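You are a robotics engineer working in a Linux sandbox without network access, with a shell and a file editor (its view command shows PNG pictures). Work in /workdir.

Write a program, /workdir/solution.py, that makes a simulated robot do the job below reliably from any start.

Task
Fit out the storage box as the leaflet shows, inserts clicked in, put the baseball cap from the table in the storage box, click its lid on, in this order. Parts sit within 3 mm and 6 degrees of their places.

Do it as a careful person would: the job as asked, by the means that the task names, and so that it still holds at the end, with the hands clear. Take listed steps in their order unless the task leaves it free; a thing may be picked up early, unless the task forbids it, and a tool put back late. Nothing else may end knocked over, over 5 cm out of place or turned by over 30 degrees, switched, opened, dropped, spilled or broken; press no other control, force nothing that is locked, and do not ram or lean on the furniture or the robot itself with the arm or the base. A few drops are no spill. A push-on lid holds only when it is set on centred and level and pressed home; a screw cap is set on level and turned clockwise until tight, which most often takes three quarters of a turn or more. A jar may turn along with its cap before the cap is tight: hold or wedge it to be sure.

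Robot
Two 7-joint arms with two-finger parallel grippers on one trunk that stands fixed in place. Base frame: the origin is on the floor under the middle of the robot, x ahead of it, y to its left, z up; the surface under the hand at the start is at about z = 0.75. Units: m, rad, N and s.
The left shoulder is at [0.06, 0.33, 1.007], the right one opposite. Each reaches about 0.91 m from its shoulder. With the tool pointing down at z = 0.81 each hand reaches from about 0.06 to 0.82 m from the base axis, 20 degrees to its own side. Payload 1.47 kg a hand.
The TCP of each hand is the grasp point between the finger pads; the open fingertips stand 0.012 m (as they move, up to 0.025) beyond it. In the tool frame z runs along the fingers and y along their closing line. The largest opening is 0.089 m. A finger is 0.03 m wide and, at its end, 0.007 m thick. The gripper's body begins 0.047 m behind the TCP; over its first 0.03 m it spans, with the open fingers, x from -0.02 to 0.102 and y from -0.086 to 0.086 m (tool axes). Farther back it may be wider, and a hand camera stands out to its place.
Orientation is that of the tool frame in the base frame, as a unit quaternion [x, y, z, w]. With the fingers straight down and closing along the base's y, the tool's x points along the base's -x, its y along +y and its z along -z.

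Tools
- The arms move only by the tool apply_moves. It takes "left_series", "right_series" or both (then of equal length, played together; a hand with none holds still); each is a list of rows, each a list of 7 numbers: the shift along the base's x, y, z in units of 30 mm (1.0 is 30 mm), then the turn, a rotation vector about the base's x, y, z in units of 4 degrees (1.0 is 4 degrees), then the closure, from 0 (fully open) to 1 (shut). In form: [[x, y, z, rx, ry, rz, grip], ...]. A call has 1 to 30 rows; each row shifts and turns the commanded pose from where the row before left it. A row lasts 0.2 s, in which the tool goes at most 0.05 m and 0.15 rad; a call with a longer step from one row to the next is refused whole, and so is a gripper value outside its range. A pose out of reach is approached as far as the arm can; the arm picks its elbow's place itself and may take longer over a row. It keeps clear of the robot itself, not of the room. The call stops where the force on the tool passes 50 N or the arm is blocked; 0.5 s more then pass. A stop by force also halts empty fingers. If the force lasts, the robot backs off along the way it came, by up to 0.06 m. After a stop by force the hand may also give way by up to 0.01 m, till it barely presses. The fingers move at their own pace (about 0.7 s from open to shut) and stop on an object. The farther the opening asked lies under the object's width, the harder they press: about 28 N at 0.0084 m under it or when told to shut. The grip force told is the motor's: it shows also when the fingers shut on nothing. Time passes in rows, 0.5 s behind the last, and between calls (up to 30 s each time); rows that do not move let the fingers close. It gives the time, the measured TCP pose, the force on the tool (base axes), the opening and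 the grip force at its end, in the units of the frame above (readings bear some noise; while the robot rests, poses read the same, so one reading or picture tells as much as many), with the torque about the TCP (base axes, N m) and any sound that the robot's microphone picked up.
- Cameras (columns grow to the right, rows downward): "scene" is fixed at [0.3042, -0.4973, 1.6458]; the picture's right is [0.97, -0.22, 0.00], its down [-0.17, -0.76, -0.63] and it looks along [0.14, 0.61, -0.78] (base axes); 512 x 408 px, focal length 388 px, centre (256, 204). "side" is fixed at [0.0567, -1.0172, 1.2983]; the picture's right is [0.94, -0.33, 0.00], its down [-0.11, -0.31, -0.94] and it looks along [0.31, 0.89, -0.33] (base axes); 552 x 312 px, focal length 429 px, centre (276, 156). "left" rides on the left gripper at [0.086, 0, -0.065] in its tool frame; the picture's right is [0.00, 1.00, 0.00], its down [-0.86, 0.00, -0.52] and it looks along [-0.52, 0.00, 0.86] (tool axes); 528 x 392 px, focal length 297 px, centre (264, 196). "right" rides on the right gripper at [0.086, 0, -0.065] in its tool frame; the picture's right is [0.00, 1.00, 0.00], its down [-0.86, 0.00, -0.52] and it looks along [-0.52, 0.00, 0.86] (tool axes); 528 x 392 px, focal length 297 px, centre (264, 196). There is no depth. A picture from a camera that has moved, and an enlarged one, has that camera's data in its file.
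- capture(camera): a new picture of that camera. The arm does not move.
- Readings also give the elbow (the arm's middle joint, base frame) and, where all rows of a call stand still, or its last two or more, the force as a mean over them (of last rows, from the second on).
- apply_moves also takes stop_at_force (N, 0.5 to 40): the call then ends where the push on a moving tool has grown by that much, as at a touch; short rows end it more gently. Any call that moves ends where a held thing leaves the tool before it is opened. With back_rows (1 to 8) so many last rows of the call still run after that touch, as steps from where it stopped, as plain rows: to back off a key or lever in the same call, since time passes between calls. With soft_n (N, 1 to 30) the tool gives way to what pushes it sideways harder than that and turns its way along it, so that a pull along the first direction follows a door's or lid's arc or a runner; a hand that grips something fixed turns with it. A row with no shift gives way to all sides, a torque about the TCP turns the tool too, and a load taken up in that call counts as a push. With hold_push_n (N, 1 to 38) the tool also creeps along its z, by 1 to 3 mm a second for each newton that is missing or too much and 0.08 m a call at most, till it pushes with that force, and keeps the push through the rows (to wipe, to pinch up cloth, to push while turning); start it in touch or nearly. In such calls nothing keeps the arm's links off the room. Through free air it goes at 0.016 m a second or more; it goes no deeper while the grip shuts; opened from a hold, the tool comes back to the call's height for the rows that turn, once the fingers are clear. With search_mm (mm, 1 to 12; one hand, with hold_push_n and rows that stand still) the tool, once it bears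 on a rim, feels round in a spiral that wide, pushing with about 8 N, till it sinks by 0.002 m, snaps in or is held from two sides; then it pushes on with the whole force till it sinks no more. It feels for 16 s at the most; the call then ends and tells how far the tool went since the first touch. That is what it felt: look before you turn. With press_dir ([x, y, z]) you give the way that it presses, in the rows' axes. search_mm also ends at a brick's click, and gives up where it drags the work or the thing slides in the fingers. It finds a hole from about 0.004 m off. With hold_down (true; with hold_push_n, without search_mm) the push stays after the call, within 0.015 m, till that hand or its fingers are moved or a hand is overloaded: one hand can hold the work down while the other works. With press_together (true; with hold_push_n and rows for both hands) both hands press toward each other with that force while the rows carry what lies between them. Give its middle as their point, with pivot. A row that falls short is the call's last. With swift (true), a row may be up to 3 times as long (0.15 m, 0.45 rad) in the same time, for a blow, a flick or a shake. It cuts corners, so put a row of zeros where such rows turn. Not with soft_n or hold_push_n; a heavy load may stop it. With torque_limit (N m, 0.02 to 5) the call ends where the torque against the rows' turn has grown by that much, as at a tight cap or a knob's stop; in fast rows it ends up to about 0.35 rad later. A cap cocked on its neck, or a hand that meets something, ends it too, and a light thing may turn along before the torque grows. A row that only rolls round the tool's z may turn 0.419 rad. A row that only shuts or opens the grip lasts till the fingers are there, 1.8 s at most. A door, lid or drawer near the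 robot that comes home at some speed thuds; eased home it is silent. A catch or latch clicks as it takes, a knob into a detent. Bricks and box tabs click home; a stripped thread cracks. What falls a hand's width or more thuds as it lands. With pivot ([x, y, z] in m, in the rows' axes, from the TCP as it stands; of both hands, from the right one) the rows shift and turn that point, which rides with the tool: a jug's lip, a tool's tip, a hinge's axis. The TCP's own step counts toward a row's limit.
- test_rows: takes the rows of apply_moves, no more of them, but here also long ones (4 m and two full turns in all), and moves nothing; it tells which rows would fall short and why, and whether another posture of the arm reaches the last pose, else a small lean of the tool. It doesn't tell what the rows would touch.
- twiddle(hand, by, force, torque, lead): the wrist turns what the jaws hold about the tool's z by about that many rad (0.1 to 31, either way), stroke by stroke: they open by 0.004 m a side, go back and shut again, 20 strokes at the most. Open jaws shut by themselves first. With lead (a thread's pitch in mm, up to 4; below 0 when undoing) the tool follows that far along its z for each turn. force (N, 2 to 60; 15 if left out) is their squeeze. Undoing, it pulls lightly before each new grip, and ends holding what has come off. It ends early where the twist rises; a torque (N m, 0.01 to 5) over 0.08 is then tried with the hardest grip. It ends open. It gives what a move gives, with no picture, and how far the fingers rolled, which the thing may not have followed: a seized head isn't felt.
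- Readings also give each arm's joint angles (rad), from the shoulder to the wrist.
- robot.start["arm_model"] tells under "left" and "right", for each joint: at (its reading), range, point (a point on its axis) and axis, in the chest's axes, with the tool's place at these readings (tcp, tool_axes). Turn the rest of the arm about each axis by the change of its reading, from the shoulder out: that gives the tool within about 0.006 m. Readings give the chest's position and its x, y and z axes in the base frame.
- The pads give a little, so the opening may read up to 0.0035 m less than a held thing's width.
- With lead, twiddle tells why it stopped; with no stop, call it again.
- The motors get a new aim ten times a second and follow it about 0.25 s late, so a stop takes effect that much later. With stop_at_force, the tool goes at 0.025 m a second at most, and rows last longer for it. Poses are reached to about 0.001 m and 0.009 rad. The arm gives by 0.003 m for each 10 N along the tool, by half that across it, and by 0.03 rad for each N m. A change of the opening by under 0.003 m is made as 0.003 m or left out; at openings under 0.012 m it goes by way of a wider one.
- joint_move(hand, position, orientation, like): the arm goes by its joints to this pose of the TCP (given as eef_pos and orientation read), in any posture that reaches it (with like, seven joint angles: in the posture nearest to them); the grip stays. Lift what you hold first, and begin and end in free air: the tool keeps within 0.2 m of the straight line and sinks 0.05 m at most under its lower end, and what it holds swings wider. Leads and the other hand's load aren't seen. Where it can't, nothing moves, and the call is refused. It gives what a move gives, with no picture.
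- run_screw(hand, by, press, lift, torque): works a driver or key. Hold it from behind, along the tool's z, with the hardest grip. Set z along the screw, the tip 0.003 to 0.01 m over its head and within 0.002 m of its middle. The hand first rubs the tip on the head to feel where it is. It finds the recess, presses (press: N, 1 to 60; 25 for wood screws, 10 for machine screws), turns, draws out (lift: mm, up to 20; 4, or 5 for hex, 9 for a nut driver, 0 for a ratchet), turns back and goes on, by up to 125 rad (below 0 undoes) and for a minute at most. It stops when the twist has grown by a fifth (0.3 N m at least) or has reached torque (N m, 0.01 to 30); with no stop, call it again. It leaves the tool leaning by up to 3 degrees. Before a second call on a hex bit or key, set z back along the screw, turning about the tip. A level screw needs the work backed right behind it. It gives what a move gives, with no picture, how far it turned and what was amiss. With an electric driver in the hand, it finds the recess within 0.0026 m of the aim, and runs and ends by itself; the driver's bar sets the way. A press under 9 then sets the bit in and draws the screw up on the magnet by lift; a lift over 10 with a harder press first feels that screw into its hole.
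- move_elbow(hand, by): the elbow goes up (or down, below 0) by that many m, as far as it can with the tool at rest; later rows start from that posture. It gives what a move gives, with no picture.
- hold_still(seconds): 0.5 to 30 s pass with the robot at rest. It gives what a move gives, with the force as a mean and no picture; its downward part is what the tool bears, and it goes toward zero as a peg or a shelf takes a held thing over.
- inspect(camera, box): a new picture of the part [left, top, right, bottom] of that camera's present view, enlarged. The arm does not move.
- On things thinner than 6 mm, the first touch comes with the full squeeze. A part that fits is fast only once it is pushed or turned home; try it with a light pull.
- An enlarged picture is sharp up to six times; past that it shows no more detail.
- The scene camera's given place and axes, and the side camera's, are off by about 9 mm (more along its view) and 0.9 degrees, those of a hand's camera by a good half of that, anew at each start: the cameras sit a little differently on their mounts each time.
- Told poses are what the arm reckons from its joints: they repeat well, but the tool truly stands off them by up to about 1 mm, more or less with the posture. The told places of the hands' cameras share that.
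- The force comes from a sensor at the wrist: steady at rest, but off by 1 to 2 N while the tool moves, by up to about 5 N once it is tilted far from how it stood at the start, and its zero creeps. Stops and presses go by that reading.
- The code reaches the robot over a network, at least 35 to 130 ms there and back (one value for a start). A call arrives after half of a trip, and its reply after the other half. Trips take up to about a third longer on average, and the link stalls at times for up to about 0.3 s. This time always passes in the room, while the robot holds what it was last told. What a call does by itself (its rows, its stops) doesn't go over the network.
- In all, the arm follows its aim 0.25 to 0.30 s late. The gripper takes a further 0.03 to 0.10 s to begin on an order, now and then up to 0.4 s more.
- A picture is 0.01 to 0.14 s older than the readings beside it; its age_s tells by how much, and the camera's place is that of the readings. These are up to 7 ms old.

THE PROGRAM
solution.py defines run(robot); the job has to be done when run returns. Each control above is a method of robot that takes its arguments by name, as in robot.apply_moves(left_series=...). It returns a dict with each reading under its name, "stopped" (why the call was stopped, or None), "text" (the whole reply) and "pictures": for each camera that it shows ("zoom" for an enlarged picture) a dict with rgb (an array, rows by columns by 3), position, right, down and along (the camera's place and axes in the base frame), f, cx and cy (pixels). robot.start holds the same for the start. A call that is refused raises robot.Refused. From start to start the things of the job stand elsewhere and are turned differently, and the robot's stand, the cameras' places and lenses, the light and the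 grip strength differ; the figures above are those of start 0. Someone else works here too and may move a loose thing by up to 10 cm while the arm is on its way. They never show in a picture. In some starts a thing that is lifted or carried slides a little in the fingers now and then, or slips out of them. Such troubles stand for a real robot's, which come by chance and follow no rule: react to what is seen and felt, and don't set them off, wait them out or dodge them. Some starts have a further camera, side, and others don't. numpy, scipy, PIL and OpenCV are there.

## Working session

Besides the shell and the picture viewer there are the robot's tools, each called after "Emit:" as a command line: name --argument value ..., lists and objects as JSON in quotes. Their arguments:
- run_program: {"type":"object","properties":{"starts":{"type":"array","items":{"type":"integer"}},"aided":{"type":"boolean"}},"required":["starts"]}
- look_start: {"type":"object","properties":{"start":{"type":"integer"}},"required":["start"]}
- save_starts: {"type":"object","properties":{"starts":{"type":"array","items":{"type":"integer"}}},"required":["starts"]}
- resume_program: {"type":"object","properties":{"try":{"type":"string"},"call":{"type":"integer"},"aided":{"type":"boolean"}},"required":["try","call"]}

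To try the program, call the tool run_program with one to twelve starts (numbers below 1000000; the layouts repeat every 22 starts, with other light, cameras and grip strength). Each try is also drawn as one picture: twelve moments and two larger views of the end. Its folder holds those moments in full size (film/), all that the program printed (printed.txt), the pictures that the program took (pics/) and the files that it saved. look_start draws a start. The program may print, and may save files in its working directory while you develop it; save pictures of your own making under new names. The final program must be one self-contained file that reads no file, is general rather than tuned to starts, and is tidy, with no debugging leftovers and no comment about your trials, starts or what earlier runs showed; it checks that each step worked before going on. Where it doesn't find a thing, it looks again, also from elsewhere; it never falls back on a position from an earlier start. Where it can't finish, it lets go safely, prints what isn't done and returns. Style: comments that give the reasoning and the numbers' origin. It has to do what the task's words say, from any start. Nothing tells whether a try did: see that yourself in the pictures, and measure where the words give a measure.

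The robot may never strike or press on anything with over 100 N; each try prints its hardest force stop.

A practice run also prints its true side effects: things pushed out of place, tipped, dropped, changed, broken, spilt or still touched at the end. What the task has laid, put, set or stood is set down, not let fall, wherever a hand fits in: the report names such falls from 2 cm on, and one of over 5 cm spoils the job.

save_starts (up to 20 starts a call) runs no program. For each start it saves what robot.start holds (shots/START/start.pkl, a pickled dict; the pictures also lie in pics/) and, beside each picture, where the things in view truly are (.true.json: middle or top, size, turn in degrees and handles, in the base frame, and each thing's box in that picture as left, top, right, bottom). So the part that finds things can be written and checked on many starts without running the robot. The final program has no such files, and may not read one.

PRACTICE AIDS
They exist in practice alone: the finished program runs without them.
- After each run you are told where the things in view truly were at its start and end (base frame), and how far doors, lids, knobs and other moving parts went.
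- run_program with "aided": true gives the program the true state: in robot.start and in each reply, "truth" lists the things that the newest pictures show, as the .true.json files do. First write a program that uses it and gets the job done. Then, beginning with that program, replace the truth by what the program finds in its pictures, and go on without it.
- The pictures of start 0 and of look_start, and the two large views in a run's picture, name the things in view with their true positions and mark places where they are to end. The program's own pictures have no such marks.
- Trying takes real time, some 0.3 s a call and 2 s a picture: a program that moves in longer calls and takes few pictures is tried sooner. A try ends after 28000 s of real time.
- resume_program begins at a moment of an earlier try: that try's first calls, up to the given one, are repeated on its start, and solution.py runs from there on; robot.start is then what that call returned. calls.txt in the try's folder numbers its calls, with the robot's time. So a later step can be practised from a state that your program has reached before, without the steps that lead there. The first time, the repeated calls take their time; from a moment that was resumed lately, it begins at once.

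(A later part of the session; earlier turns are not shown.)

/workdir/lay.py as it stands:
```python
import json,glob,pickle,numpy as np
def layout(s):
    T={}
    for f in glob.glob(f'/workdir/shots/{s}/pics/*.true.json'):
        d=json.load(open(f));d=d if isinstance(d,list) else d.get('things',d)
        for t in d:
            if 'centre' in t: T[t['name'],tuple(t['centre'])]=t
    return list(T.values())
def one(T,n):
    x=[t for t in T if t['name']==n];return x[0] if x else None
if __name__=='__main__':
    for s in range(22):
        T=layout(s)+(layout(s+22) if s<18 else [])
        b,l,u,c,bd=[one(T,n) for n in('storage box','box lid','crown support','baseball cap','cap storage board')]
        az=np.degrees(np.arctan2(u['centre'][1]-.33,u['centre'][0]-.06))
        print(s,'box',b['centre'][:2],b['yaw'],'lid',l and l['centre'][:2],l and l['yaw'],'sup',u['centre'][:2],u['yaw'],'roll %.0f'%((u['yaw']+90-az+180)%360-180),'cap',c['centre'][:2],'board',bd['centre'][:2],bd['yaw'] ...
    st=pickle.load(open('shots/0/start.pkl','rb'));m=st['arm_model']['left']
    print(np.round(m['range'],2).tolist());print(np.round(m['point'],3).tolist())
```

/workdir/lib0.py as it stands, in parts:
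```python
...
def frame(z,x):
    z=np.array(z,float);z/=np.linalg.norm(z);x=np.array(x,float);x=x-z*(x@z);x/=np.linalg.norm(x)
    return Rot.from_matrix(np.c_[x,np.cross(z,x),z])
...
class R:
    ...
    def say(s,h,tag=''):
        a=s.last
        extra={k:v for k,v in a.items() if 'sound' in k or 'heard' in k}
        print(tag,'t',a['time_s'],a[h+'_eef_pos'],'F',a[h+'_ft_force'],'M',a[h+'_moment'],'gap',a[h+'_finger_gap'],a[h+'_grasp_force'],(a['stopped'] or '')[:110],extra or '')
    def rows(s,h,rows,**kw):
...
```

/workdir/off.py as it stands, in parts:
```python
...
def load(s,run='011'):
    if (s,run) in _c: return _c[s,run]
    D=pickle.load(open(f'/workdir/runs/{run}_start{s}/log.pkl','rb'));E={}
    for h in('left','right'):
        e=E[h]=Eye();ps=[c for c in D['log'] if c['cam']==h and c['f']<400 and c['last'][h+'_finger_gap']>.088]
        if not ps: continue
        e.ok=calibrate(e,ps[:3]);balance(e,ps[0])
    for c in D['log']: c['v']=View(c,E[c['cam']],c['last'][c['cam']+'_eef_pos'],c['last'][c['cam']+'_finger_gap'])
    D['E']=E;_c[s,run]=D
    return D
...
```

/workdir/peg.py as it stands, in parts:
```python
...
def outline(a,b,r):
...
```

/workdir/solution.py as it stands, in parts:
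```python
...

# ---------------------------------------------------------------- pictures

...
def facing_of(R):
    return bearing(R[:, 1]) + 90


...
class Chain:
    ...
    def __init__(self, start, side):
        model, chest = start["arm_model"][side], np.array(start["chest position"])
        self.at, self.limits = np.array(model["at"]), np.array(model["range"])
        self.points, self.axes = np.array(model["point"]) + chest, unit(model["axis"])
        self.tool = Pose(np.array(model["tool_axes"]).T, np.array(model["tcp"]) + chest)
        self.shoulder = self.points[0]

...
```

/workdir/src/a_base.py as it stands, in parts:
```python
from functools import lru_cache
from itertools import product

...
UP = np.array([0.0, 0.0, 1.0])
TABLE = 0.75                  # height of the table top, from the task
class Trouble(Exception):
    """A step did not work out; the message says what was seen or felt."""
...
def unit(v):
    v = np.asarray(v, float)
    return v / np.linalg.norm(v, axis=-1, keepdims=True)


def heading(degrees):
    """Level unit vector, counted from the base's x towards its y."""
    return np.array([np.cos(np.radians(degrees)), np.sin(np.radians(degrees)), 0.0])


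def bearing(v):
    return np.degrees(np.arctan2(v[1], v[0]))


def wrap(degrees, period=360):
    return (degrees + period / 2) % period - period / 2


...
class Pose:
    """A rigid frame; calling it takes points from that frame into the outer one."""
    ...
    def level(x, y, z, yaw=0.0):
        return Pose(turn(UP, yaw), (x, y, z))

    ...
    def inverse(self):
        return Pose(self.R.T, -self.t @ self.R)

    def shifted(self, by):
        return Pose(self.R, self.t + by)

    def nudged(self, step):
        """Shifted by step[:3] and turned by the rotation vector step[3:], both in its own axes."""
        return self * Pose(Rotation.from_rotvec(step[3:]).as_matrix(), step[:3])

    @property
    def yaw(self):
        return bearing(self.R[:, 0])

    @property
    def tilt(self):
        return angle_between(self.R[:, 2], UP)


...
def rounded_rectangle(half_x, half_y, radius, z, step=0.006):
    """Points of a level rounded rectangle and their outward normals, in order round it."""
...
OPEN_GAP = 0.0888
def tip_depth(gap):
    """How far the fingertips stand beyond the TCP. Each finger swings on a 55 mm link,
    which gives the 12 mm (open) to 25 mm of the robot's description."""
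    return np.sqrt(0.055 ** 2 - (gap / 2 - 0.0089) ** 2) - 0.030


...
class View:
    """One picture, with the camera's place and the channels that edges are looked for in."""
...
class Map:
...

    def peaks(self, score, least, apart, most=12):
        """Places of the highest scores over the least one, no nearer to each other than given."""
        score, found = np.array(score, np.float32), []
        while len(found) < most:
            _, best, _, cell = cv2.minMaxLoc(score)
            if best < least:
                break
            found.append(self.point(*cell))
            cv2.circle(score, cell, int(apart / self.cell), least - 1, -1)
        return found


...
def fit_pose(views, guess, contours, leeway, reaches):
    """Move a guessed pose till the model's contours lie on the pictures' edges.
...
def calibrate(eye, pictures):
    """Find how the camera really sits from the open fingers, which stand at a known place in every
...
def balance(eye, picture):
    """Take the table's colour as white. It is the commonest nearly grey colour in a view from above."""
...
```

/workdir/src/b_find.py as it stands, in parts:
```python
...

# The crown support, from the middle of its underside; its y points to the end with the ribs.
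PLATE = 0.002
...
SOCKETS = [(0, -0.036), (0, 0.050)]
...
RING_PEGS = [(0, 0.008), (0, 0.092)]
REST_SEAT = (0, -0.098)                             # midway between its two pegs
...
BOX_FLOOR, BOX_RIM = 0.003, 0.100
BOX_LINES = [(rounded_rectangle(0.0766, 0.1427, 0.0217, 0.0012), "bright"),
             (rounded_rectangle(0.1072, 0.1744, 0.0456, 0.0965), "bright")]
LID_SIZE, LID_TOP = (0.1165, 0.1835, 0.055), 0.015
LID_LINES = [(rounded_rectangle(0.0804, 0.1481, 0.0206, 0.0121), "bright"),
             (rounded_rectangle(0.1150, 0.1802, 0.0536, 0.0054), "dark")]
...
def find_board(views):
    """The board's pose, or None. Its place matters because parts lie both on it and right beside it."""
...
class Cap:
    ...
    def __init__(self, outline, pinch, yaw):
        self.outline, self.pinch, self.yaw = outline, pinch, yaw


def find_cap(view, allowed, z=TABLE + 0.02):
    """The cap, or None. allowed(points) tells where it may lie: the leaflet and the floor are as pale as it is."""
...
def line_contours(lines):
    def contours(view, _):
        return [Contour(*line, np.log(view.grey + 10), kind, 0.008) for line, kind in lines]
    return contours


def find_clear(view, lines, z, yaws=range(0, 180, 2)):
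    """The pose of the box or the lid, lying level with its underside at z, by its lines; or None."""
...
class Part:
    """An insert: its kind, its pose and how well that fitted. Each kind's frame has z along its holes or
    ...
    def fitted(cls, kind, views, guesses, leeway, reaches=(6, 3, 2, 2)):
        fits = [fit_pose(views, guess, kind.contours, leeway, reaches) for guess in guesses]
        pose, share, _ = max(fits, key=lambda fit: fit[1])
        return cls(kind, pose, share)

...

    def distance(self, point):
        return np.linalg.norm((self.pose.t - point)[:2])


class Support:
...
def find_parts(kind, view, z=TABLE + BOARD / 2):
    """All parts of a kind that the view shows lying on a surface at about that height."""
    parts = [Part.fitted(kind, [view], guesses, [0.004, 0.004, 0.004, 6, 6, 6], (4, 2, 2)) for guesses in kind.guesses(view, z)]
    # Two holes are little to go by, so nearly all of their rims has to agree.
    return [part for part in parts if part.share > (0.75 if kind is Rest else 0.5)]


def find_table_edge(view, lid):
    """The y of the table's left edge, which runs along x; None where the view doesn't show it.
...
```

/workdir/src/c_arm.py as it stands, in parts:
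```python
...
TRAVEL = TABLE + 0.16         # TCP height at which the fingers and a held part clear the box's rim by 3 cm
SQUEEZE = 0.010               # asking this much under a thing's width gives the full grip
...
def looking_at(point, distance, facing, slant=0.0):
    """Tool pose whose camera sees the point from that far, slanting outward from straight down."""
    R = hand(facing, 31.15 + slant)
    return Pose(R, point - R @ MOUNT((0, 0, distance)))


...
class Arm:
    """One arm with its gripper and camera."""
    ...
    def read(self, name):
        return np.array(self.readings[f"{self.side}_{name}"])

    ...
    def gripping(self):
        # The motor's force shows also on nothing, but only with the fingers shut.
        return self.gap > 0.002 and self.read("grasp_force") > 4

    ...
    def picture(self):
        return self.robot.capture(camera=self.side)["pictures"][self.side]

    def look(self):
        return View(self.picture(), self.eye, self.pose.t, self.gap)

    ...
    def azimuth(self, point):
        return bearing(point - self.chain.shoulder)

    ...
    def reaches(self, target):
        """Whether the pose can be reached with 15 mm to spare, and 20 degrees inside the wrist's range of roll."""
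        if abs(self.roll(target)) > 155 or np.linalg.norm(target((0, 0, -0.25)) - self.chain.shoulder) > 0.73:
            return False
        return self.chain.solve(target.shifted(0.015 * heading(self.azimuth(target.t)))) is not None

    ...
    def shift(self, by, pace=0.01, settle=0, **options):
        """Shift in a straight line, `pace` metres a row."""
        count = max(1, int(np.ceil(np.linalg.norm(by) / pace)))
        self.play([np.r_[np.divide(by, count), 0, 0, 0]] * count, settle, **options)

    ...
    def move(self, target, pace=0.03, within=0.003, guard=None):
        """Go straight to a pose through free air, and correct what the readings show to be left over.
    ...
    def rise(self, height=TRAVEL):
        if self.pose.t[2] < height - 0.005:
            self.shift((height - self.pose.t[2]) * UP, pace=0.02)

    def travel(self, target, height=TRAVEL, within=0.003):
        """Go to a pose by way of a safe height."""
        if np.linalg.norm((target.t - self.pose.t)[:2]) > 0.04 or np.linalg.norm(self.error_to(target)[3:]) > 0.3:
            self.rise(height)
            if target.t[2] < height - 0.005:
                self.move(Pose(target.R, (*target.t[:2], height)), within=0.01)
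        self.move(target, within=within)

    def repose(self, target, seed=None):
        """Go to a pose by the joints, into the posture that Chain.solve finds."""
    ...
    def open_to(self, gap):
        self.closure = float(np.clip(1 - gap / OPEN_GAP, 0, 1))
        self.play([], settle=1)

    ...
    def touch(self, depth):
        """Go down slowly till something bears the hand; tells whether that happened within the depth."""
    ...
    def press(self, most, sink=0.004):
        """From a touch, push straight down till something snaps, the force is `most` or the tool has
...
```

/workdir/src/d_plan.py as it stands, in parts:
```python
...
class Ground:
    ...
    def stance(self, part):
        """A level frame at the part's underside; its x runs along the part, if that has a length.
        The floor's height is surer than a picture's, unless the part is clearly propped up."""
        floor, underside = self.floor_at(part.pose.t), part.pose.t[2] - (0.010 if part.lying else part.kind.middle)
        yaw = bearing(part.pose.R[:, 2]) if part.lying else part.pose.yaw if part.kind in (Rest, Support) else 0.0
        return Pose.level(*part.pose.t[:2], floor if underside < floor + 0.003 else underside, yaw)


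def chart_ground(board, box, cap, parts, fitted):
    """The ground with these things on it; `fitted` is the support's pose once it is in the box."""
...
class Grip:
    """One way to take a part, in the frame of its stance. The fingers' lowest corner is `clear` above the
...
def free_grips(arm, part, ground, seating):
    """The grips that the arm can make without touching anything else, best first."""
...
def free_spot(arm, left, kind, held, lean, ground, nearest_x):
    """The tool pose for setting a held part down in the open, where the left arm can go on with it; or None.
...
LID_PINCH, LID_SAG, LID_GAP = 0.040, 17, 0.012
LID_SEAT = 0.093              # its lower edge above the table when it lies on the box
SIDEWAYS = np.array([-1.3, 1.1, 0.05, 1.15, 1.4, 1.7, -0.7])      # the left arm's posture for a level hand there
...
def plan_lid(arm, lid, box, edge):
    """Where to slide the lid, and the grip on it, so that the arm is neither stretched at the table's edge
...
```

```bash
cd /workdir && python3 - <<'E'
p='src/b_find.py';s=open(p).read()
s=s.replace('''        self.outline, self.pinch, self.yaw = outline, pinch, yaw
''','''        self.outline, self.pinch, self.yaw = outline, pinch, yaw
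        self.t = (outline.min(axis=0) + outline.max(axis=0)) / 2
''')
s=s.replace('''    @property
    def corners(self):
        return self.pose(self.kind.corners)
''','''    @property
    def t(self):
        return self.pose.t

    @property
    def corners(self):
        return self.pose(self.kind.corners)
''')
s=s.replace('''    def distance(self, point):
        return np.linalg.norm((self.pose.t - point)[:2])

''','')
s=s.replace('''<45 < self.pose.tilt < 135

class''','XX')
open(p,'w').write(s)
p='src/a_base.py';s=open(p).read()
s=s.replace('''def wrap(degrees''','''def apart(a, b):
    """Distance between two points as seen from above."""
    return np.hypot(a[0] - b[0], a[1] - b[1])


def wrap(degrees''')
s=s.replace("def peaks(self, score, least, apart, most=12):","def peaks(self, score, least, spacing, most=12):").replace("int(apart / self.cell)","int(spacing / self.cell)")
open(p,'w').write(s)
E
grep -n -A4 "def lying" src/b_find.py; grep -n "\.distance(" src/*.py
cat > src/e_job.py <<'E'


# ---------------------------------------------------------------- the job

# Points that the cameras are held over, from this height, when a thing is looked for. Together the views
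# take in all of the table that the arms reach.
LOOKOUTS = [np.array([x, y, TABLE]) for x, y in ((0.42, -0.36), (0.45, -0.12), (0.35, -0.55), (0.70, -0.25), (0.50, 0.0),
                                                 (0.58, 0.30), (0.72, 0.05), (0.32, 0.15), (0.50, 0.62))]
LOOKOUT_HEIGHT = 0.42
PARKED = {"left": Pose(hand(30, 20), (0.42, 0.55, 1.02)), "right": Pose(hand(-40, 20), (0.36, -0.58, 1.02))}
FIRM = 46                     # N: push fits take up to 45, and the robot stops itself at 50


class Job:
    """What is known of the things on the table, and the steps of the job."""

    def __init__(self, robot):
        readings = dict(robot.start, stopped=None)
        self.robot = robot
        self.left, self.right = Arm(robot, "left", readings), Arm(robot, "right", readings)
        self.board = self.box = self.cap = self.support = self.lid = None
        self.loose, self.seated = [], []          # parts seen on the table; (kind, seat) of those in the box
        self.fitted = False                       # whether the support is in the box
        self.let_go = None                        # how to get the hand safely off what it is working on

    # ----- looking

    def use(self, arm):
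        """Get the other arm out of this one's way."""
        other = self.right if arm is self.left else self.left
        if apart(other.pose.t, PARKED[other.side].t) > 0.02:
            other.travel(PARKED[other.side], within=0.01)
        return arm

    def arm_near(self, point):
        return self.left if point[1] > -0.05 else self.right

    def look_at(self, point, distance, arm=None):
        """A view of a point on the table, from as nearly straight above as the arm allows."""
        arm = self.use(arm or self.arm_near(point))
        point = np.array([*point[:2], TABLE])
        poses = (looking_at(point, distance, facing, slant)
                 for slant in (0, -15, 15, -30, 30, 45) for facing in (0, arm.azimuth(point)))
        arm.travel(next(filter(arm.reaches, poses), PARKED[arm.side]))
        return arm.look()

    def search(self, name, finder, near, distance, arm=None):
        """Find a thing, first where it was and then from each lookout, and measure it from straight above."""
        lookouts = [(point, LOOKOUT_HEIGHT) for point in sorted(LOOKOUTS, key=lambda p: apart(p, near))]
        for point, height in [(near, distance)] + lookouts:
            for _ in range(3):
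                found = finder(self.look_at(point, height, arm))
                if found is None:
                    break
                if height == distance and apart(found.t, point) < 0.03:
                    return found
                point, height = found.t, distance
        raise Trouble(f"the {name} is nowhere to be seen")

    def on_table(self, points):
        """Which points are neither on the leaflet, whose drawings look like the parts, nor beyond the table's near edge."""
        x, y = np.moveaxis(points[..., :2], -1, 0)
        return (x > 0.15) & (y < 0.8) & ((x < self.board.t[0] + 0.38) | (y < self.board.t[1] + 0.2))

    def note_parts(self, view):
        """Enter the loose parts that a view shows, and give them."""
        seats = [self.support((*seat, 0)) for _, seat in self.seated]
        seen = [part for kind in (Rest, Ring, Capsule) for part in find_parts(kind, view)
                if self.on_table(part.t) and all(apart(part.t, seat) > 0.012 for seat in seats)]
        self.loose = [old for old in self.loose if all(apart(old.t, new.t) > 0.02 for new in seen)] + seen
        return seen

    def locate_box(self):
        lines = BOX_LINES[1:] if self.fitted else BOX_LINES      # the support hides the line round the floor
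        near = self.support.t if self.fitted else self.box.t
        self.box = self.search("box", lambda view: find_clear(view, lines, TABLE), near, 0.38, self.left)

    def locate_support(self):
        self.support = self.search("crown support", find_support, self.support.t, 0.36, self.left)

    def locate_cap(self):
        self.cap = self.search("cap", lambda view: find_cap(view, self.on_table), self.cap.t, 0.36, self.left)

    def seek(self, kind):
        """A loose part of this kind, freshly measured."""
        if kind is Support:
            self.locate_support()
            return Part(Support, self.support)
        known = [part for part in self.loose if part.kind is kind]
        near = max(known, key=lambda part: part.t[1], default=self.board)

        def finder(view):
            seen = [part for part in self.note_parts(view) if part.kind is kind]
            return min(seen, key=lambda part: apart(part.t, view.camera.t), default=None)

        self.loose = [part for part in self.loose if part is not near]
        part = self.search(kind.name, finder, near.t, 0.25)
        self.loose.remove(part)
        return part

    def survey(self):
        """Calibrate both hand cameras and find everything but the lid."""
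        views = []
        for arm in (self.right, self.left):
            self.left.repose(PARKED["left"]) if arm is self.right else self.use(arm)
            shots = []
            for point in LOOKOUTS:
                if self.arm_near(point) is arm:
                    arm.repose(looking_at(point, LOOKOUT_HEIGHT, 0))
                    shots.append((arm.picture(), arm.pose.t))
                    if len(shots) > 1 and calibrate(arm.eye, [picture for picture, _ in shots]):
                        break
            else:
                raise Trouble(f"the {arm.side} camera doesn't show its fingers clearly")
            balance(arm.eye, shots[-1][0])
            views += [View(picture, arm.eye, tcp) for picture, tcp in shots]
        self.board = find_board(views) or self.search("board", lambda view: find_board([view]), LOOKOUTS[1], LOOKOUT_HEIGHT)
        for view in views:
            self.note_parts(view)
        # The closer looks begin from what these views show, or else from beside the board.
        beside = Pose(None, self.board.t + [0.2, 0.3, 0])
        self.support = next(filter(None, map(find_support, views[::-1])), self.board)
        self.box = find_clear(views[-1], BOX_LINES, TABLE) or beside
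        self.cap = next(filter(None, (find_cap(view, self.on_table) for view in views[::-1])), beside)
        self.locate_box()
        self.locate_cap()

    def ground(self):
        seated = [Part(kind, self.support * Pose.level(*seat, PLATE + kind.middle)) for kind, seat in self.seated]
        return chart_ground(self.board, self.box, self.cap, self.loose + seated, self.support if self.fitted else None)

    # ----- taking and setting down

    def pick(self, arm, part, grip, ground):
        """Take a part and lift it. Gives its pose in the tool's frame."""
        self.use(arm).open_to(grip.opening)
        arm.travel((ground.stance(part) * grip.tool).shifted(0.05 * UP))
        seen = Part.fitted(part.kind, [arm.look()], [part.pose], [0.005] * 3 + [5] * 3, (10, 5, 2, 2))
        if seen.share < 0.6 or apart(seen.t, part.t) > 0.012:
            raise Trouble(f"the {part.kind.name} is no longer where it was")
        tool = ground.stance(seen) * grip.tool
        arm.move(tool.shifted(0.035 * UP), within=0.001)
        arm.move(tool, 0.004, 0.001, guard=8)
        arm.open_to(grip.width - SQUEEZE)
        if not arm.gripping:
            raise Trouble(f"the fingers missed the {part.kind.name}")
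        self.let_go = lambda: self.set_down(arm, tool, grip.opening) if arm.gripping else None
        arm.shift(0.035 * UP, 0.006)
        if part.kind is Support:
            arm.shift(way_out(arm, seen.corners, self.cap, self.box))
        arm.rise(TRAVEL + 0.02)
        return grip.held

    def set_down(self, arm, tool, opening):
        """Lower what is held till it stands, with the tool about at this pose, and let go."""
        arm.travel(tool.shifted(0.05 * UP), TRAVEL + 0.02)
        arm.move(tool.shifted(0.012 * UP), 0.005, 0.001, guard=6)
        arm.touch(0.024)
        self.release(arm, opening)

    def release(self, arm, opening):
        self.let_go = None
        arm.open_to(opening)
        arm.shift(0.045 * UP, 0.006)

    def set_aside(self, part, ground):
        """Put a part down in the open so that the left hand can take it as it has to go into the box."""
        nearer = self.arm_near(part.t)
        for arm in (nearer, self.right if nearer is self.left else self.left):
            for grip in islice(free_grips(arm, part, ground, False), 4):
                spot = free_spot(arm, self.left, part.kind, grip.held, grip.put_lean, ground, self.board.t[0] - 0.06)
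                if spot is not None:
                    held = self.pick(arm, part, grip, ground)
                    self.set_down(arm, spot, grip.opening)
                    if part.kind is Support:
                        self.support = spot * held
                    else:
                        self.loose.append(Part(part.kind, spot * held))
                    return
        raise Trouble(f"neither hand can get at the {part.kind.name}")

    def fetch(self, kind):
        """Get a part of this kind into the left hand, held as it has to go in. Gives its pose in the tool's frame."""
        for _ in range(5):
            part = self.seek(kind)
            ground = self.ground()
            grip = next(free_grips(self.left, part, ground, True), None)
            if grip is not None:
                return self.pick(self.left, part, grip, ground)
            self.set_aside(part, ground)
        raise Trouble(f"the {kind.name} won't lie so that it can be taken")

    def in_hand(self, view, kind, held):
        """Where a part really sits in the left hand. The pads fix all but its slide and turn between them."""
        tool = self.left.pose
        slides = [(0, 0, 0)] + [(x, 0, z) for x in (-0.006, 0, 0.006) for z in (-0.006, 0, 0.006) if x or z]
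        leeway = [0.005] * 3 + [3] * 3 if kind is Support else [0.003, 0.001, 0.003, 0.5, 4, 0.5]
        for tries, least in ((slides[:1], 0.8), (slides, 0.55)):
            part = Part.fitted(kind, [view], [tool * held.shifted(slide) for slide in tries], leeway, (10, 5, 2, 2))
            if part.share > least:
                return tool.inverse() * part.pose
        raise Trouble(f"the {kind.name} is not seen in the hand")

    # ----- the steps

    def place_support(self):
        left = self.left
        held = self.fetch(Support)
        goal = self.box.shifted(BOX_FLOOR * UP)
        left.travel((goal * held.inverse()).shifted(0.13 * UP), TRAVEL + 0.02)
        held = self.in_hand(left.look(), Support, held)
        tool = goal * held.inverse()
        left.move(tool.shifted(0.115 * UP), within=0.001)
        left.move(tool.shifted(0.012 * UP), 0.005, 0.001, guard=4)
        if not left.touch(0.024) or left.pose.t[2] > tool.t[2] + 0.005:
            raise Trouble("the support doesn't go down to the box's floor")
        # Opened any wider, the gripper's linkage would meet the box's wall.
        self.release(left, 0.011)
        self.support, self.fitted = goal, True

    def centre_support(self):
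        """The support has 4 mm of play each way along the box; half of the 3 mm allowed are let pass."""
        left = self.left
        for _ in range(4):
            left.rise()
            left.open_to(OPEN_GAP)
            self.locate_support()
            self.box, share, _ = fit_pose([left.look()], Pose.level(*self.support.t[:2], TABLE, self.support.yaw),
                                          line_contours(BOX_LINES[1:]), [0.005, 0.005, 0.001, 0, 0, 2], (6, 3, 2, 2))
            off = (self.box.t - self.support.t) * [1, 1, 0]
            print("centre", off, share, self.box.yaw - self.support.yaw)
            return

    def track_support(self, view):
        pose, share, count = fit_pose([view], self.support, support_contours, [0.003, 0.003, 0.002, 0.2, 0.2, 1], (6, 3, 2, 2))
        if share < 0.6 or count < 40:
            return False
        self.support = Pose.level(*pose.t, pose.yaw)
        return True

    def insert(self, kind, seat):
        left = self.left
        held = self.fetch(kind)

        def aim(height):
            # Round parts go in with the hand along the box; the rest's flat sides make it face across.
            goal = self.support * Pose.level(*seat, PLATE + kind.middle, 0 if kind is Rest else 90)
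            return (goal * held.inverse()).shifted(height * UP)

        for height in (0.11, 0.025):
            left.travel(aim(height), within=0.001)
            view = left.look()
            held = self.in_hand(view, kind, held)
            if not self.track_support(view):
                raise Trouble("the support is no longer where it was")
        left.move(aim(0.018), 0.004, 0.0004)
        if not left.touch(0.024) or left.pose.t[2] > aim(0.005).t[2]:
            raise Trouble(f"the {kind.name} doesn't go into its seat")
        left.snapped = False
        # The grip slips at about 39 N; what takes more than 28 is pushed home with the fingertips afterwards.
        left.press(10 if kind is Rest else 28)
        self.release(left, kind.width + 0.005)
        self.seated.append((kind, seat))
        if kind is not Rest and not left.snapped:
            top = aim(0) * held((0, 0, 0)) if False else self.support((*seat, PLATE + 2 * kind.middle))
            self.push_home(top, hand(self.support.yaw + 90, 15), max(0, kind.width - 0.026))
        left.rise()
        left.open_to(OPEN_GAP)

    def push_home(self, point, R, gap):
        """Press on a point with the fingertips' lowest edge."""
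        left = self.left
        left.open_to(gap)
        tool = Pose(R, point - R @ [-0.012 if R[2, 0] > 0.1 else 0, 0, tip_depth(gap)])
        left.travel(tool.shifted(0.03 * UP))
        left.move(tool.shifted(0.014 * UP), 0.005, 0.0006, guard=6)
        if left.touch(0.02):
            left.press(FIRM)
        left.shift(0.03 * UP)

    def put_cap(self):
        left = self.left
        self.locate_box()
        self.locate_cap()
        facing = wrap(self.cap.yaw, 180)
        poses = (Pose(R, self.cap.pinch * [1, 1, 0] + (TABLE + 0.024) * UP - R @ [0, 0, 0.024] * [1, 1, 0])
                 for R in (hand(facing, lean) for lean in (25, 35, 45)))
        tool = next(filter(left.reaches, poses), None)
        if tool is None:
            raise Trouble("the cap is out of reach")
        left.open_to(0.06)
        left.travel(tool.shifted(0.07 * UP))
        left.look()
        left.touch(0.08)
        left.open_to(0)
        print("cap pinch", left.pose.t, left.gap, left.read("grasp_force"))
        if not left.gripping:
            raise Trouble("the fingers caught no cloth")
        self.let_go = lambda: self.set_down(left, tool.shifted(0.03 * UP), 0.04) if left.gripping else None
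        left.shift((1.04 - left.pose.t[2]) * UP, 0.012)
        R = hand(self.box.yaw + 90 + (0 if abs(wrap(self.cap.yaw - facing)) < 90 else 0), 25)
        for y, z in ((0.04, 0.29), (0.04, 0.18), (0.008, 0.13), (-0.017, 0.10), (-0.017, 0.075)):
            left.move(Pose(R, self.box((0, y, z))), 0.012)
            if z > 0.2:
                left.look()
        self.release(left, 0.04)
        left.rise()
        left.open_to(OPEN_GAP)

    def slide_lid(self, lid, by):
        """Drag the lid with the fingertips on its top; they set down behind its middle, so that it follows straight."""
        left = self.left
        R = hand(left.azimuth(lid.t), 15)
        tool = Pose(R, lid.t + LID_TOP * UP - 0.03 * unit(by) - R @ [-0.012, 0, tip_depth(0.06)])
        left.open_to(0.06)
        left.travel(tool.shifted(0.015 * UP))
        if not left.touch(0.022):
            raise Trouble("the lid is no longer where it was")
        left.shift(-0.002 * UP)
        left.shift(by, 0.005, settle=1)
        left.shift(0.04 * UP)
        left.open_to(OPEN_GAP)

    def lay_lid(self):
        left = self.left
        self.locate_box()
        near = self.box.t + [-0.05, 0.3, 0]
        for _ in range(4):
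            lid = self.search("lid", lambda view: find_clear(view, LID_LINES, TABLE), near, 0.36, left)
            edge = find_table_edge(left.look(), lid)
            if edge is None:
                raise Trouble("the table's edge is not seen beside the lid")
            place, grip = plan_lid(left, lid, self.box, edge)
            print("lid", lid.t, lid.yaw, edge, place.t - lid.t, 90 - bearing(grip.R[:, 2]))
            if apart(place.t, lid.t) < 0.004:
                break
            self.slide_lid(lid, place.t - lid.t + [0, 0.003, 0])
            near = place.t
        else:
            raise Trouble("the lid won't slide out over the table's edge")
        tool = lid * grip
        back = -0.06 * tool.R[:, 2]
        left.open_to(0.045)
        left.rise(0.96)
        left.repose(tool.shifted(back + 0.21 * UP), SIDEWAYS)
        left.move(tool.shifted(back), 0.005, 0.001, guard=8)
        left.move(tool, 0.005, 0.001, guard=6)
        left.open_to(0)
        print("lid pinch", left.gap)
        if not 0.010 < left.gap < 0.019:
            raise Trouble("the fingers missed the lid")
        left.shift(0.25 * UP, 0.008)
        seat = (self.box * grip).shifted(LID_SEAT * UP)
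        forward = seat.R[:, 2]
        span = ((rounded_rectangle(*LID_SIZE, 0)[0] - grip.t) @ grip.R[:, 2]).max()

        def hinged(angle):
            angle = np.radians(angle)
            return seat.shifted(span * np.sin(angle) * UP + (0.006 + span * (1 - np.cos(angle))) * forward)

        left.move(hinged(LID_SAG).shifted(0.05 * UP), 0.015, 0.001)
        self.right.move(looking_at(self.box.t + 0.1 * UP, 0.42, 65, 45))
        self.right.look()
        last = np.degrees(np.arcsin(0.036 / span))
        for angle in np.linspace(LID_SAG, last, 4):
            left.move(hinged(angle), 0.005, 0.001, guard=6)
            self.right.look()
        left.open_to(0.022)
        left.shift(-0.044 * forward - 0.008 * UP, 0.003)
        left.shift(-0.031 * forward, 0.004)
        left.shift(0.15 * UP, 0.02)
        self.right.look()
        self.use(left)
        left.repose(looking_at(self.box.t + LID_SEAT * UP, 0.34, 0))
        left.open_to(OPEN_GAP)

    def close_lid(self):
        left = self.left
        lid = find_clear(self.look_at(self.box.t, 0.43, left), LID_LINES, TABLE + LID_SEAT)
        if lid is None:
            raise Trouble("the lid is not seen on the box")
        print("lid on box", lid.t - self.box.t, lid.yaw - self.box.yaw)
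        left.snapped = False
        self.push_home(lid.t + LID_TOP * UP, hand(left.azimuth(lid.t)), 0)
        if not left.snapped:
            raise Trouble("the lid doesn't click")
        left.open_to(OPEN_GAP)
        self.look_at(self.box.t, 0.43, left)

    # ----- going through them

    def recover(self):
        let_go, self.let_go = self.let_go, None
        if let_go:
            let_go()
        for arm in (self.left, self.right):
            arm.open_to(arm.gap + 0.006)
            arm.rise()
            arm.open_to(OPEN_GAP)

    def attempt(self, name, step, tries=3):
        for _ in range(tries):
            try:
                step()
                return True
            except (Trouble, self.robot.Refused) as trouble:
                print(f"{name}: {trouble}")
            try:
                self.recover()
            except (Trouble, self.robot.Refused) as trouble:
                print(f"{name}, letting go: {trouble}")
        return False

    def steps(self):
        inserts = [(Rest, REST_SEAT)] + [(Ring, peg) for peg in RING_PEGS] + [(Capsule, socket) for socket in SOCKETS]
        return [("looking over the table", self.survey),
                ("laying in the crown support", self.place_support),
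                ("centring the crown support", self.centre_support),
                *((f"fitting a {kind.name}", partial(self.insert, kind, seat)) for kind, seat in inserts),
                ("checking the inserts", self.centre_support),
                ("putting in the cap", self.put_cap),
                ("laying on the lid", self.lay_lid),
                ("clicking the lid home", self.close_lid)]


def run(robot):
    job = Job(robot)
    steps = job.steps()
    for k, (name, step) in enumerate(steps):
        if not job.attempt(name, step):
            print("Not done: " + "; ".join(name for name, _ in steps[k:]))
            return
    print("The box is fitted out, the cap is in it and the lid is clicked on.")
E
cat >> src/d_plan.py <<'E'


def way_out(arm, corners, cap, box):
    """The shortest level shift that draws the lifted support out from under the cap and stays off the box."""
    def hull(points):
        return cv2.convexHull(points[:, :2].astype(np.float32))

    def meets(points, outline):
        return cv2.intersectConvexConvex(hull(points), hull(outline))[0] > 0

    walls = box(rounded_rectangle(0.110, 0.177, 0.050, 0)[0])
    for distance, direction in product(np.arange(0, 0.17, 0.02), range(0, 360, 15)):
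        by = distance * heading(direction)
        if not meets(corners + by, cap.outline) and not (distance and meets(np.r_[corners + by / 8, corners + by], walls)):
            if not distance or arm.reaches(arm.pose.shifted(by)):
                return by
    return np.zeros(3)
E
sed -i 's/^from functools import lru_cache/from functools import lru_cache, partial/; s/^from itertools import product/from itertools import islice, product/' src/a_base.py
sed -i 's/top = aim(0) \* held((0, 0, 0)) if False else /top = /' src/e_job.py; grep -n "note_parts\|distance" src/b_find.py
```

```text
174:    def lying(self):
175-        return self.kind is Capsule and 45 < self.pose.tilt < 135
176-
177-
178-class Support:
```

```bash
cd /workdir && df -h . | tail -1; du -sh runs; ls runs/023_start0 runs/023_start0/pics | head -40; tail -5 runs/023_start0/calls.txt | cut -c1-200; head -3 runs/023_start0/calls.txt | cut -c1-200; ls runs/017_start0/pics | head -20
```

```text
/dev/vda        252G  2.1G   80G   3% /
527M	runs
runs/023_start0:
calls.txt
film
film.png
log.pkl
pics
printed.txt
solution.py

runs/023_start0/pics:
406_left.json
406_left.png
424_left.json
424_left.png
365 477.4 s apply_moves
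366 480.0 s apply_moves
367 481.7 s apply_moves
368 483.5 s apply_moves
369 483.6 s capture
1 4.0 s joint_move
2 5.1 s apply_moves
3 5.2 s capture
188_left.json
188_left.png
193_right.json
193_right.png
197_right.json
197_right.png
203_right.json
203_right.png
205_right.json
205_right.png
209_right.json
209_right.png
212_right.json
212_right.png
218_left.json
218_left.png
226_left.json
226_left.png
230_left.json
230_left.png
```

```bash
cd /workdir && cat > dev2.py <<'E'

# ======== development wrapper
import pickle,traceback,time,builtins
np.set_printoptions(precision=4,suppress=True,linewidth=200)
LOG=[];TRACE=[];STATES={};STACK=[];N=[0];TRUTH={};T=[0.]
def tr(*a): TRACE.append('%4d %6.1f %s%s'%(N[0],T[0],'  '*len(STACK),' '.join(map(str,a))))
def print(*a): tr('PRINT',*a);builtins.print(*a)
def short(x):
    if isinstance(x,Pose): return 'P(%s yaw %.1f tilt %.1f)'%(x.t,x.yaw,x.tilt)
    if isinstance(x,Part): return '%s%s%.2f'%(x.kind.__name__,short(x.pose),x.share)
    if isinstance(x,Cap): return 'Cap(%s pinch %s yaw %.0f)'%(x.t,x.pinch,x.yaw)
    if isinstance(x,Arm): return x.side
    if isinstance(x,Grip): return 'Grip(lean %s face %.0f open %.3f seats %s)'%(x.lean,facing_of(x.tool.R),x.opening,x.seats)
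    if isinstance(x,type): return x.__name__
    if isinstance(x,(list,tuple)): return '['+' '.join(short(y) for y in x)+']'
    if isinstance(x,float): return '%.4f'%x
    if isinstance(x,(View,Ground,Job)) or callable(x): return '.'
    return str(x)
class Spy:
    def __init__(s,r): s.r=r;s.start=r.start;s.Refused=r.Refused
    def __getattr__(s,n):
        def f(**k):
            N[0]+=1;a=getattr(s.r,n)(**k);T[0]=a.get('time_s',T[0])
            if n!='capture':
                h=k.get('hand') or ('left' if 'left_series' in k else 'right');rows=k.get(h+'_series',[])
                o=[l[:160] for l in a['text'].split('\n') if l and not l.startswith(('left_','right_','left j','right j','chest','time','stopped'))]
                tr('.',h[0],n[:5],len(rows),np.array(a[h+'_eef_pos']),'F',np.round(a[h+'_ft_force'],1),'g',a[h+'_finger_gap'],a[h+'_grasp_force'],(a['stopped'] or '')[:110],o or '')
            s.last=a;return a
        return f
def _picture(self):
    a=self.robot.capture(camera=self.side);c=dict(a['pictures'][self.side]);tt=[t for t in a.get('truth') or [] if 'centre' in t]
    LOG.append(dict(c,cam=self.side,tag='/'.join(STACK),call=N[0],read={'truth':tt},last={k:v for k,v in self.readings.items() if k not in('pictures','text','arm_model','truth')},eye=(self.eye.mount.R,self.eye.mount.t,self.eye.white)))
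    ch=[]
    for t in tt:
        key=(t['name'],tuple(t['centre']),t.get('yaw'),t.get('tilt'))
        old=TRUTH.setdefault(t['name'],[])
        if not any(np.linalg.norm(np.subtract(o[1],key[1]))<.0016 and abs((o[2] or 0)-(key[2] or 0))<2 for o in old[-2:]): old.append(key);ch.append('%s %s y%s t%s'%(t['name'][-7:],t['centre'],t.get('yaw'),t.get('tilt',t.get('top_z'))))
    tr('PIC',len(LOG)-1,self.side,'; '.join(ch));return c
Arm.picture=_picture
def spy(cls,n):
    f=getattr(cls,n)
    def g(self,*a,**k):
        tr('>',n,*map(short,a));STACK.append(n)
        try: r=f(self,*a,**k)
        finally: STACK.pop()
        if r is not None and not isinstance(r,(View,Ground)): tr('<',n,short(r))
        return r
    setattr(cls,n,g)
for n,f in list(vars(Job).items()):
    if callable(f) and n not in('__init__','attempt','steps','on_table','arm_near','use','ground'): spy(Job,n)
for n in('touch','press','repose'): spy(Arm,n)
def plain(x):
    if isinstance(x,Pose): return ('Pose',x.R.tolist(),x.t.tolist())
    if isinstance(x,Part): return ('Part',x.kind.__name__,plain(x.pose))
    if isinstance(x,Cap): return ('Cap',x.outline.tolist(),x.pinch.tolist(),float(x.yaw))
    if isinstance(x,Arm): return ('Arm',plain(x.eye.mount),x.eye.white.tolist(),x.closure)
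    if isinstance(x,type): return ('kind',x.__name__)
    if isinstance(x,np.ndarray): return ('arr',x.tolist())
    if isinstance(x,(list,tuple)): return (type(x).__name__,[plain(y) for y in x])
    return ('v',float(x) if isinstance(x,np.floating) else x)
def rich(p,old=None):
    k=p[0]
    if k=='Pose': return Pose(*p[1:])
    if k=='Part': return Part(globals()[p[1]],rich(p[2]))
    if k=='Cap': return Cap(np.array(p[1]),np.array(p[2]),p[3])
    if k=='Arm': old.eye.mount=rich(p[1]);old.eye.white=np.array(p[2]);old.closure=p[3];return old
    if k=='kind': return globals()[p[1]]
    if k=='arr': return np.array(p[1])
    if k in('list','tuple'): return getattr(builtins,k)(rich(y) for y in p[1])
    return p[1]
RESUME=None
_run=run;_steps=Job.steps;_attempt=Job.attempt
def steps(self):
    s=_steps(self);self.k=0
    if RESUME:
        self.k,N[0],st=RESUME
        for n,p in st.items(): setattr(self,n,rich(p,getattr(self,n,None)))
    return s[self.k:]
def attempt(self,name,*a,**k):
    STATES[self.k]=(self.k,N[0],{n:plain(v) for n,v in vars(self).items() if n not in('robot','let_go','k')});tr('==== step',self.k,name);self.k+=1
    return _attempt(self,name,*a,**k)
Job.steps=steps;Job.attempt=attempt
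def run(robot):
    t0=time.process_time()
    try: _run(Spy(robot))
    except Exception: print(traceback.format_exc()[-900:])
    tr('cpu %.0f'%(time.process_time()-t0))
    open('trace.txt','w').write('\n'.join(TRACE)+'\n');pickle.dump(dict(log=LOG,states=STATES),open('log.pkl','wb'))
E
cat > build.py <<'E'
# build.py            -> final; build.py dev [run step] [patch.py] -> with trace wrapper (resuming at that step of that run)
import sys,glob,pickle
s=''.join(open(f).read() for f in sorted(glob.glob('/workdir/src/*.py')))
a=sys.argv[1:]
if a:
    for p in [x for x in a if x.endswith('.py')]: s+='\n'+open(p).read();a.remove(p)
    s+=open('/workdir/dev2.py').read()
if len(a)>1:
    st=pickle.load(open(glob.glob(f'/workdir/runs/{a[1]}*/log.pkl')[0],'rb'))['states'][int(a[2])]
    s+='\nRESUME=%r\n'%(st,);print('resume at call',st[1])
open('/workdir/solution.py','w').write(s)
compile(s,'solution.py','exec')
E
python3 build.py dev && python3 -c "
import solution"
```

```text
(no output)
```

Emit:
run_program --starts '[1]' --aided true

```text
start 1: the program ran to its end; ended at 606 s after 416 calls; force stops 0; side effects: none; picture: runs/024_start1/film.png
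truly, at the start (base frame, m): storage box middle [0.663, 0.208, 0.8], turned -88.0 degrees; crown support middle [0.536, -0.069, 0.779], turned 111.0 degrees; brim rest middle [0.441, -0.383, 0.768], turned -176.0 degrees; cedar ring middle [0.405, -0.318, 0.766], turned -72.0 degrees; drying capsule middle [0.543, -0.332, 0.768], turned 6.0 degrees; cedar ring middle [0.461, -0.297, 0.766], turned -91.0 degrees; drying capsule middle [0.579, -0.361, 0.76], turned 8.0 degrees; baseball cap middle [0.761, -0.054, 0.771], its own corners [[0.623, 0.027, 0.768], [0.624, -0.12, 0.764], [0.839, -0.131, 0.764], [0.835, 0.0, 0.753]], 72% lying open; storage box top [0.663, 0.208, 0.753], turned -88.0 degrees; box lid middle [0.6, 0.52, 0.758], turned -90.0 degrees; cap storage board middle [0.464, -0.172, 0.754], turned -91.0 degrees
truly, at the end (base frame, m): storage box middle [0.663, 0.209, 0.8], turned -88.0 degrees; crown support middle [0.664, 0.209, 0.774], turned -88.0 degrees; brim rest middle [0.566, 0.206, 0.765], turned 92.0 degrees; cedar ring middle [0.756, 0.211, 0.763], turned 12.0 degrees; drying capsule middle [0.629, 0.208, 0.77], turned -115.0 degrees; cedar ring middle [0.672, 0.209, 0.763], turned -89.0 degrees; drying capsule middle [0.58, -0.36, 0.76], turned 8.0 degrees; baseball cap middle [0.776, -0.08, 0.763], its own corners [[0.624, -0.034, 0.753], [0.662, -0.176, 0.752], [0.87, -0.133, 0.764], [0.835, -0.008, 0.752]], 73% lying open; storage box top [0.663, 0.209, 0.753], turned -88.0 degrees; box lid middle [0.6, 0.52, 0.758], turned -90.0 degrees; cap storage board middle [0.464, -0.172, 0.754], turned -91.0 degrees; cap brush middle [0.609, -0.728, 0.766], turned -62.0 degrees
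centre [-0.0018  0.0018  0.    ] 0.7 0.45803581827846074
fitting a drying capsule: the right hand stopped 81 mm short (out of reach)
fitting a drying capsule: the right hand stopped 81 mm short (out of reach)
fitting a drying capsule: the right hand stopped 82 mm short (out of reach)
Not done: fitting a drying capsule; checking the inserts; putting in the cap; laying on the lid; clicking the lid home
```

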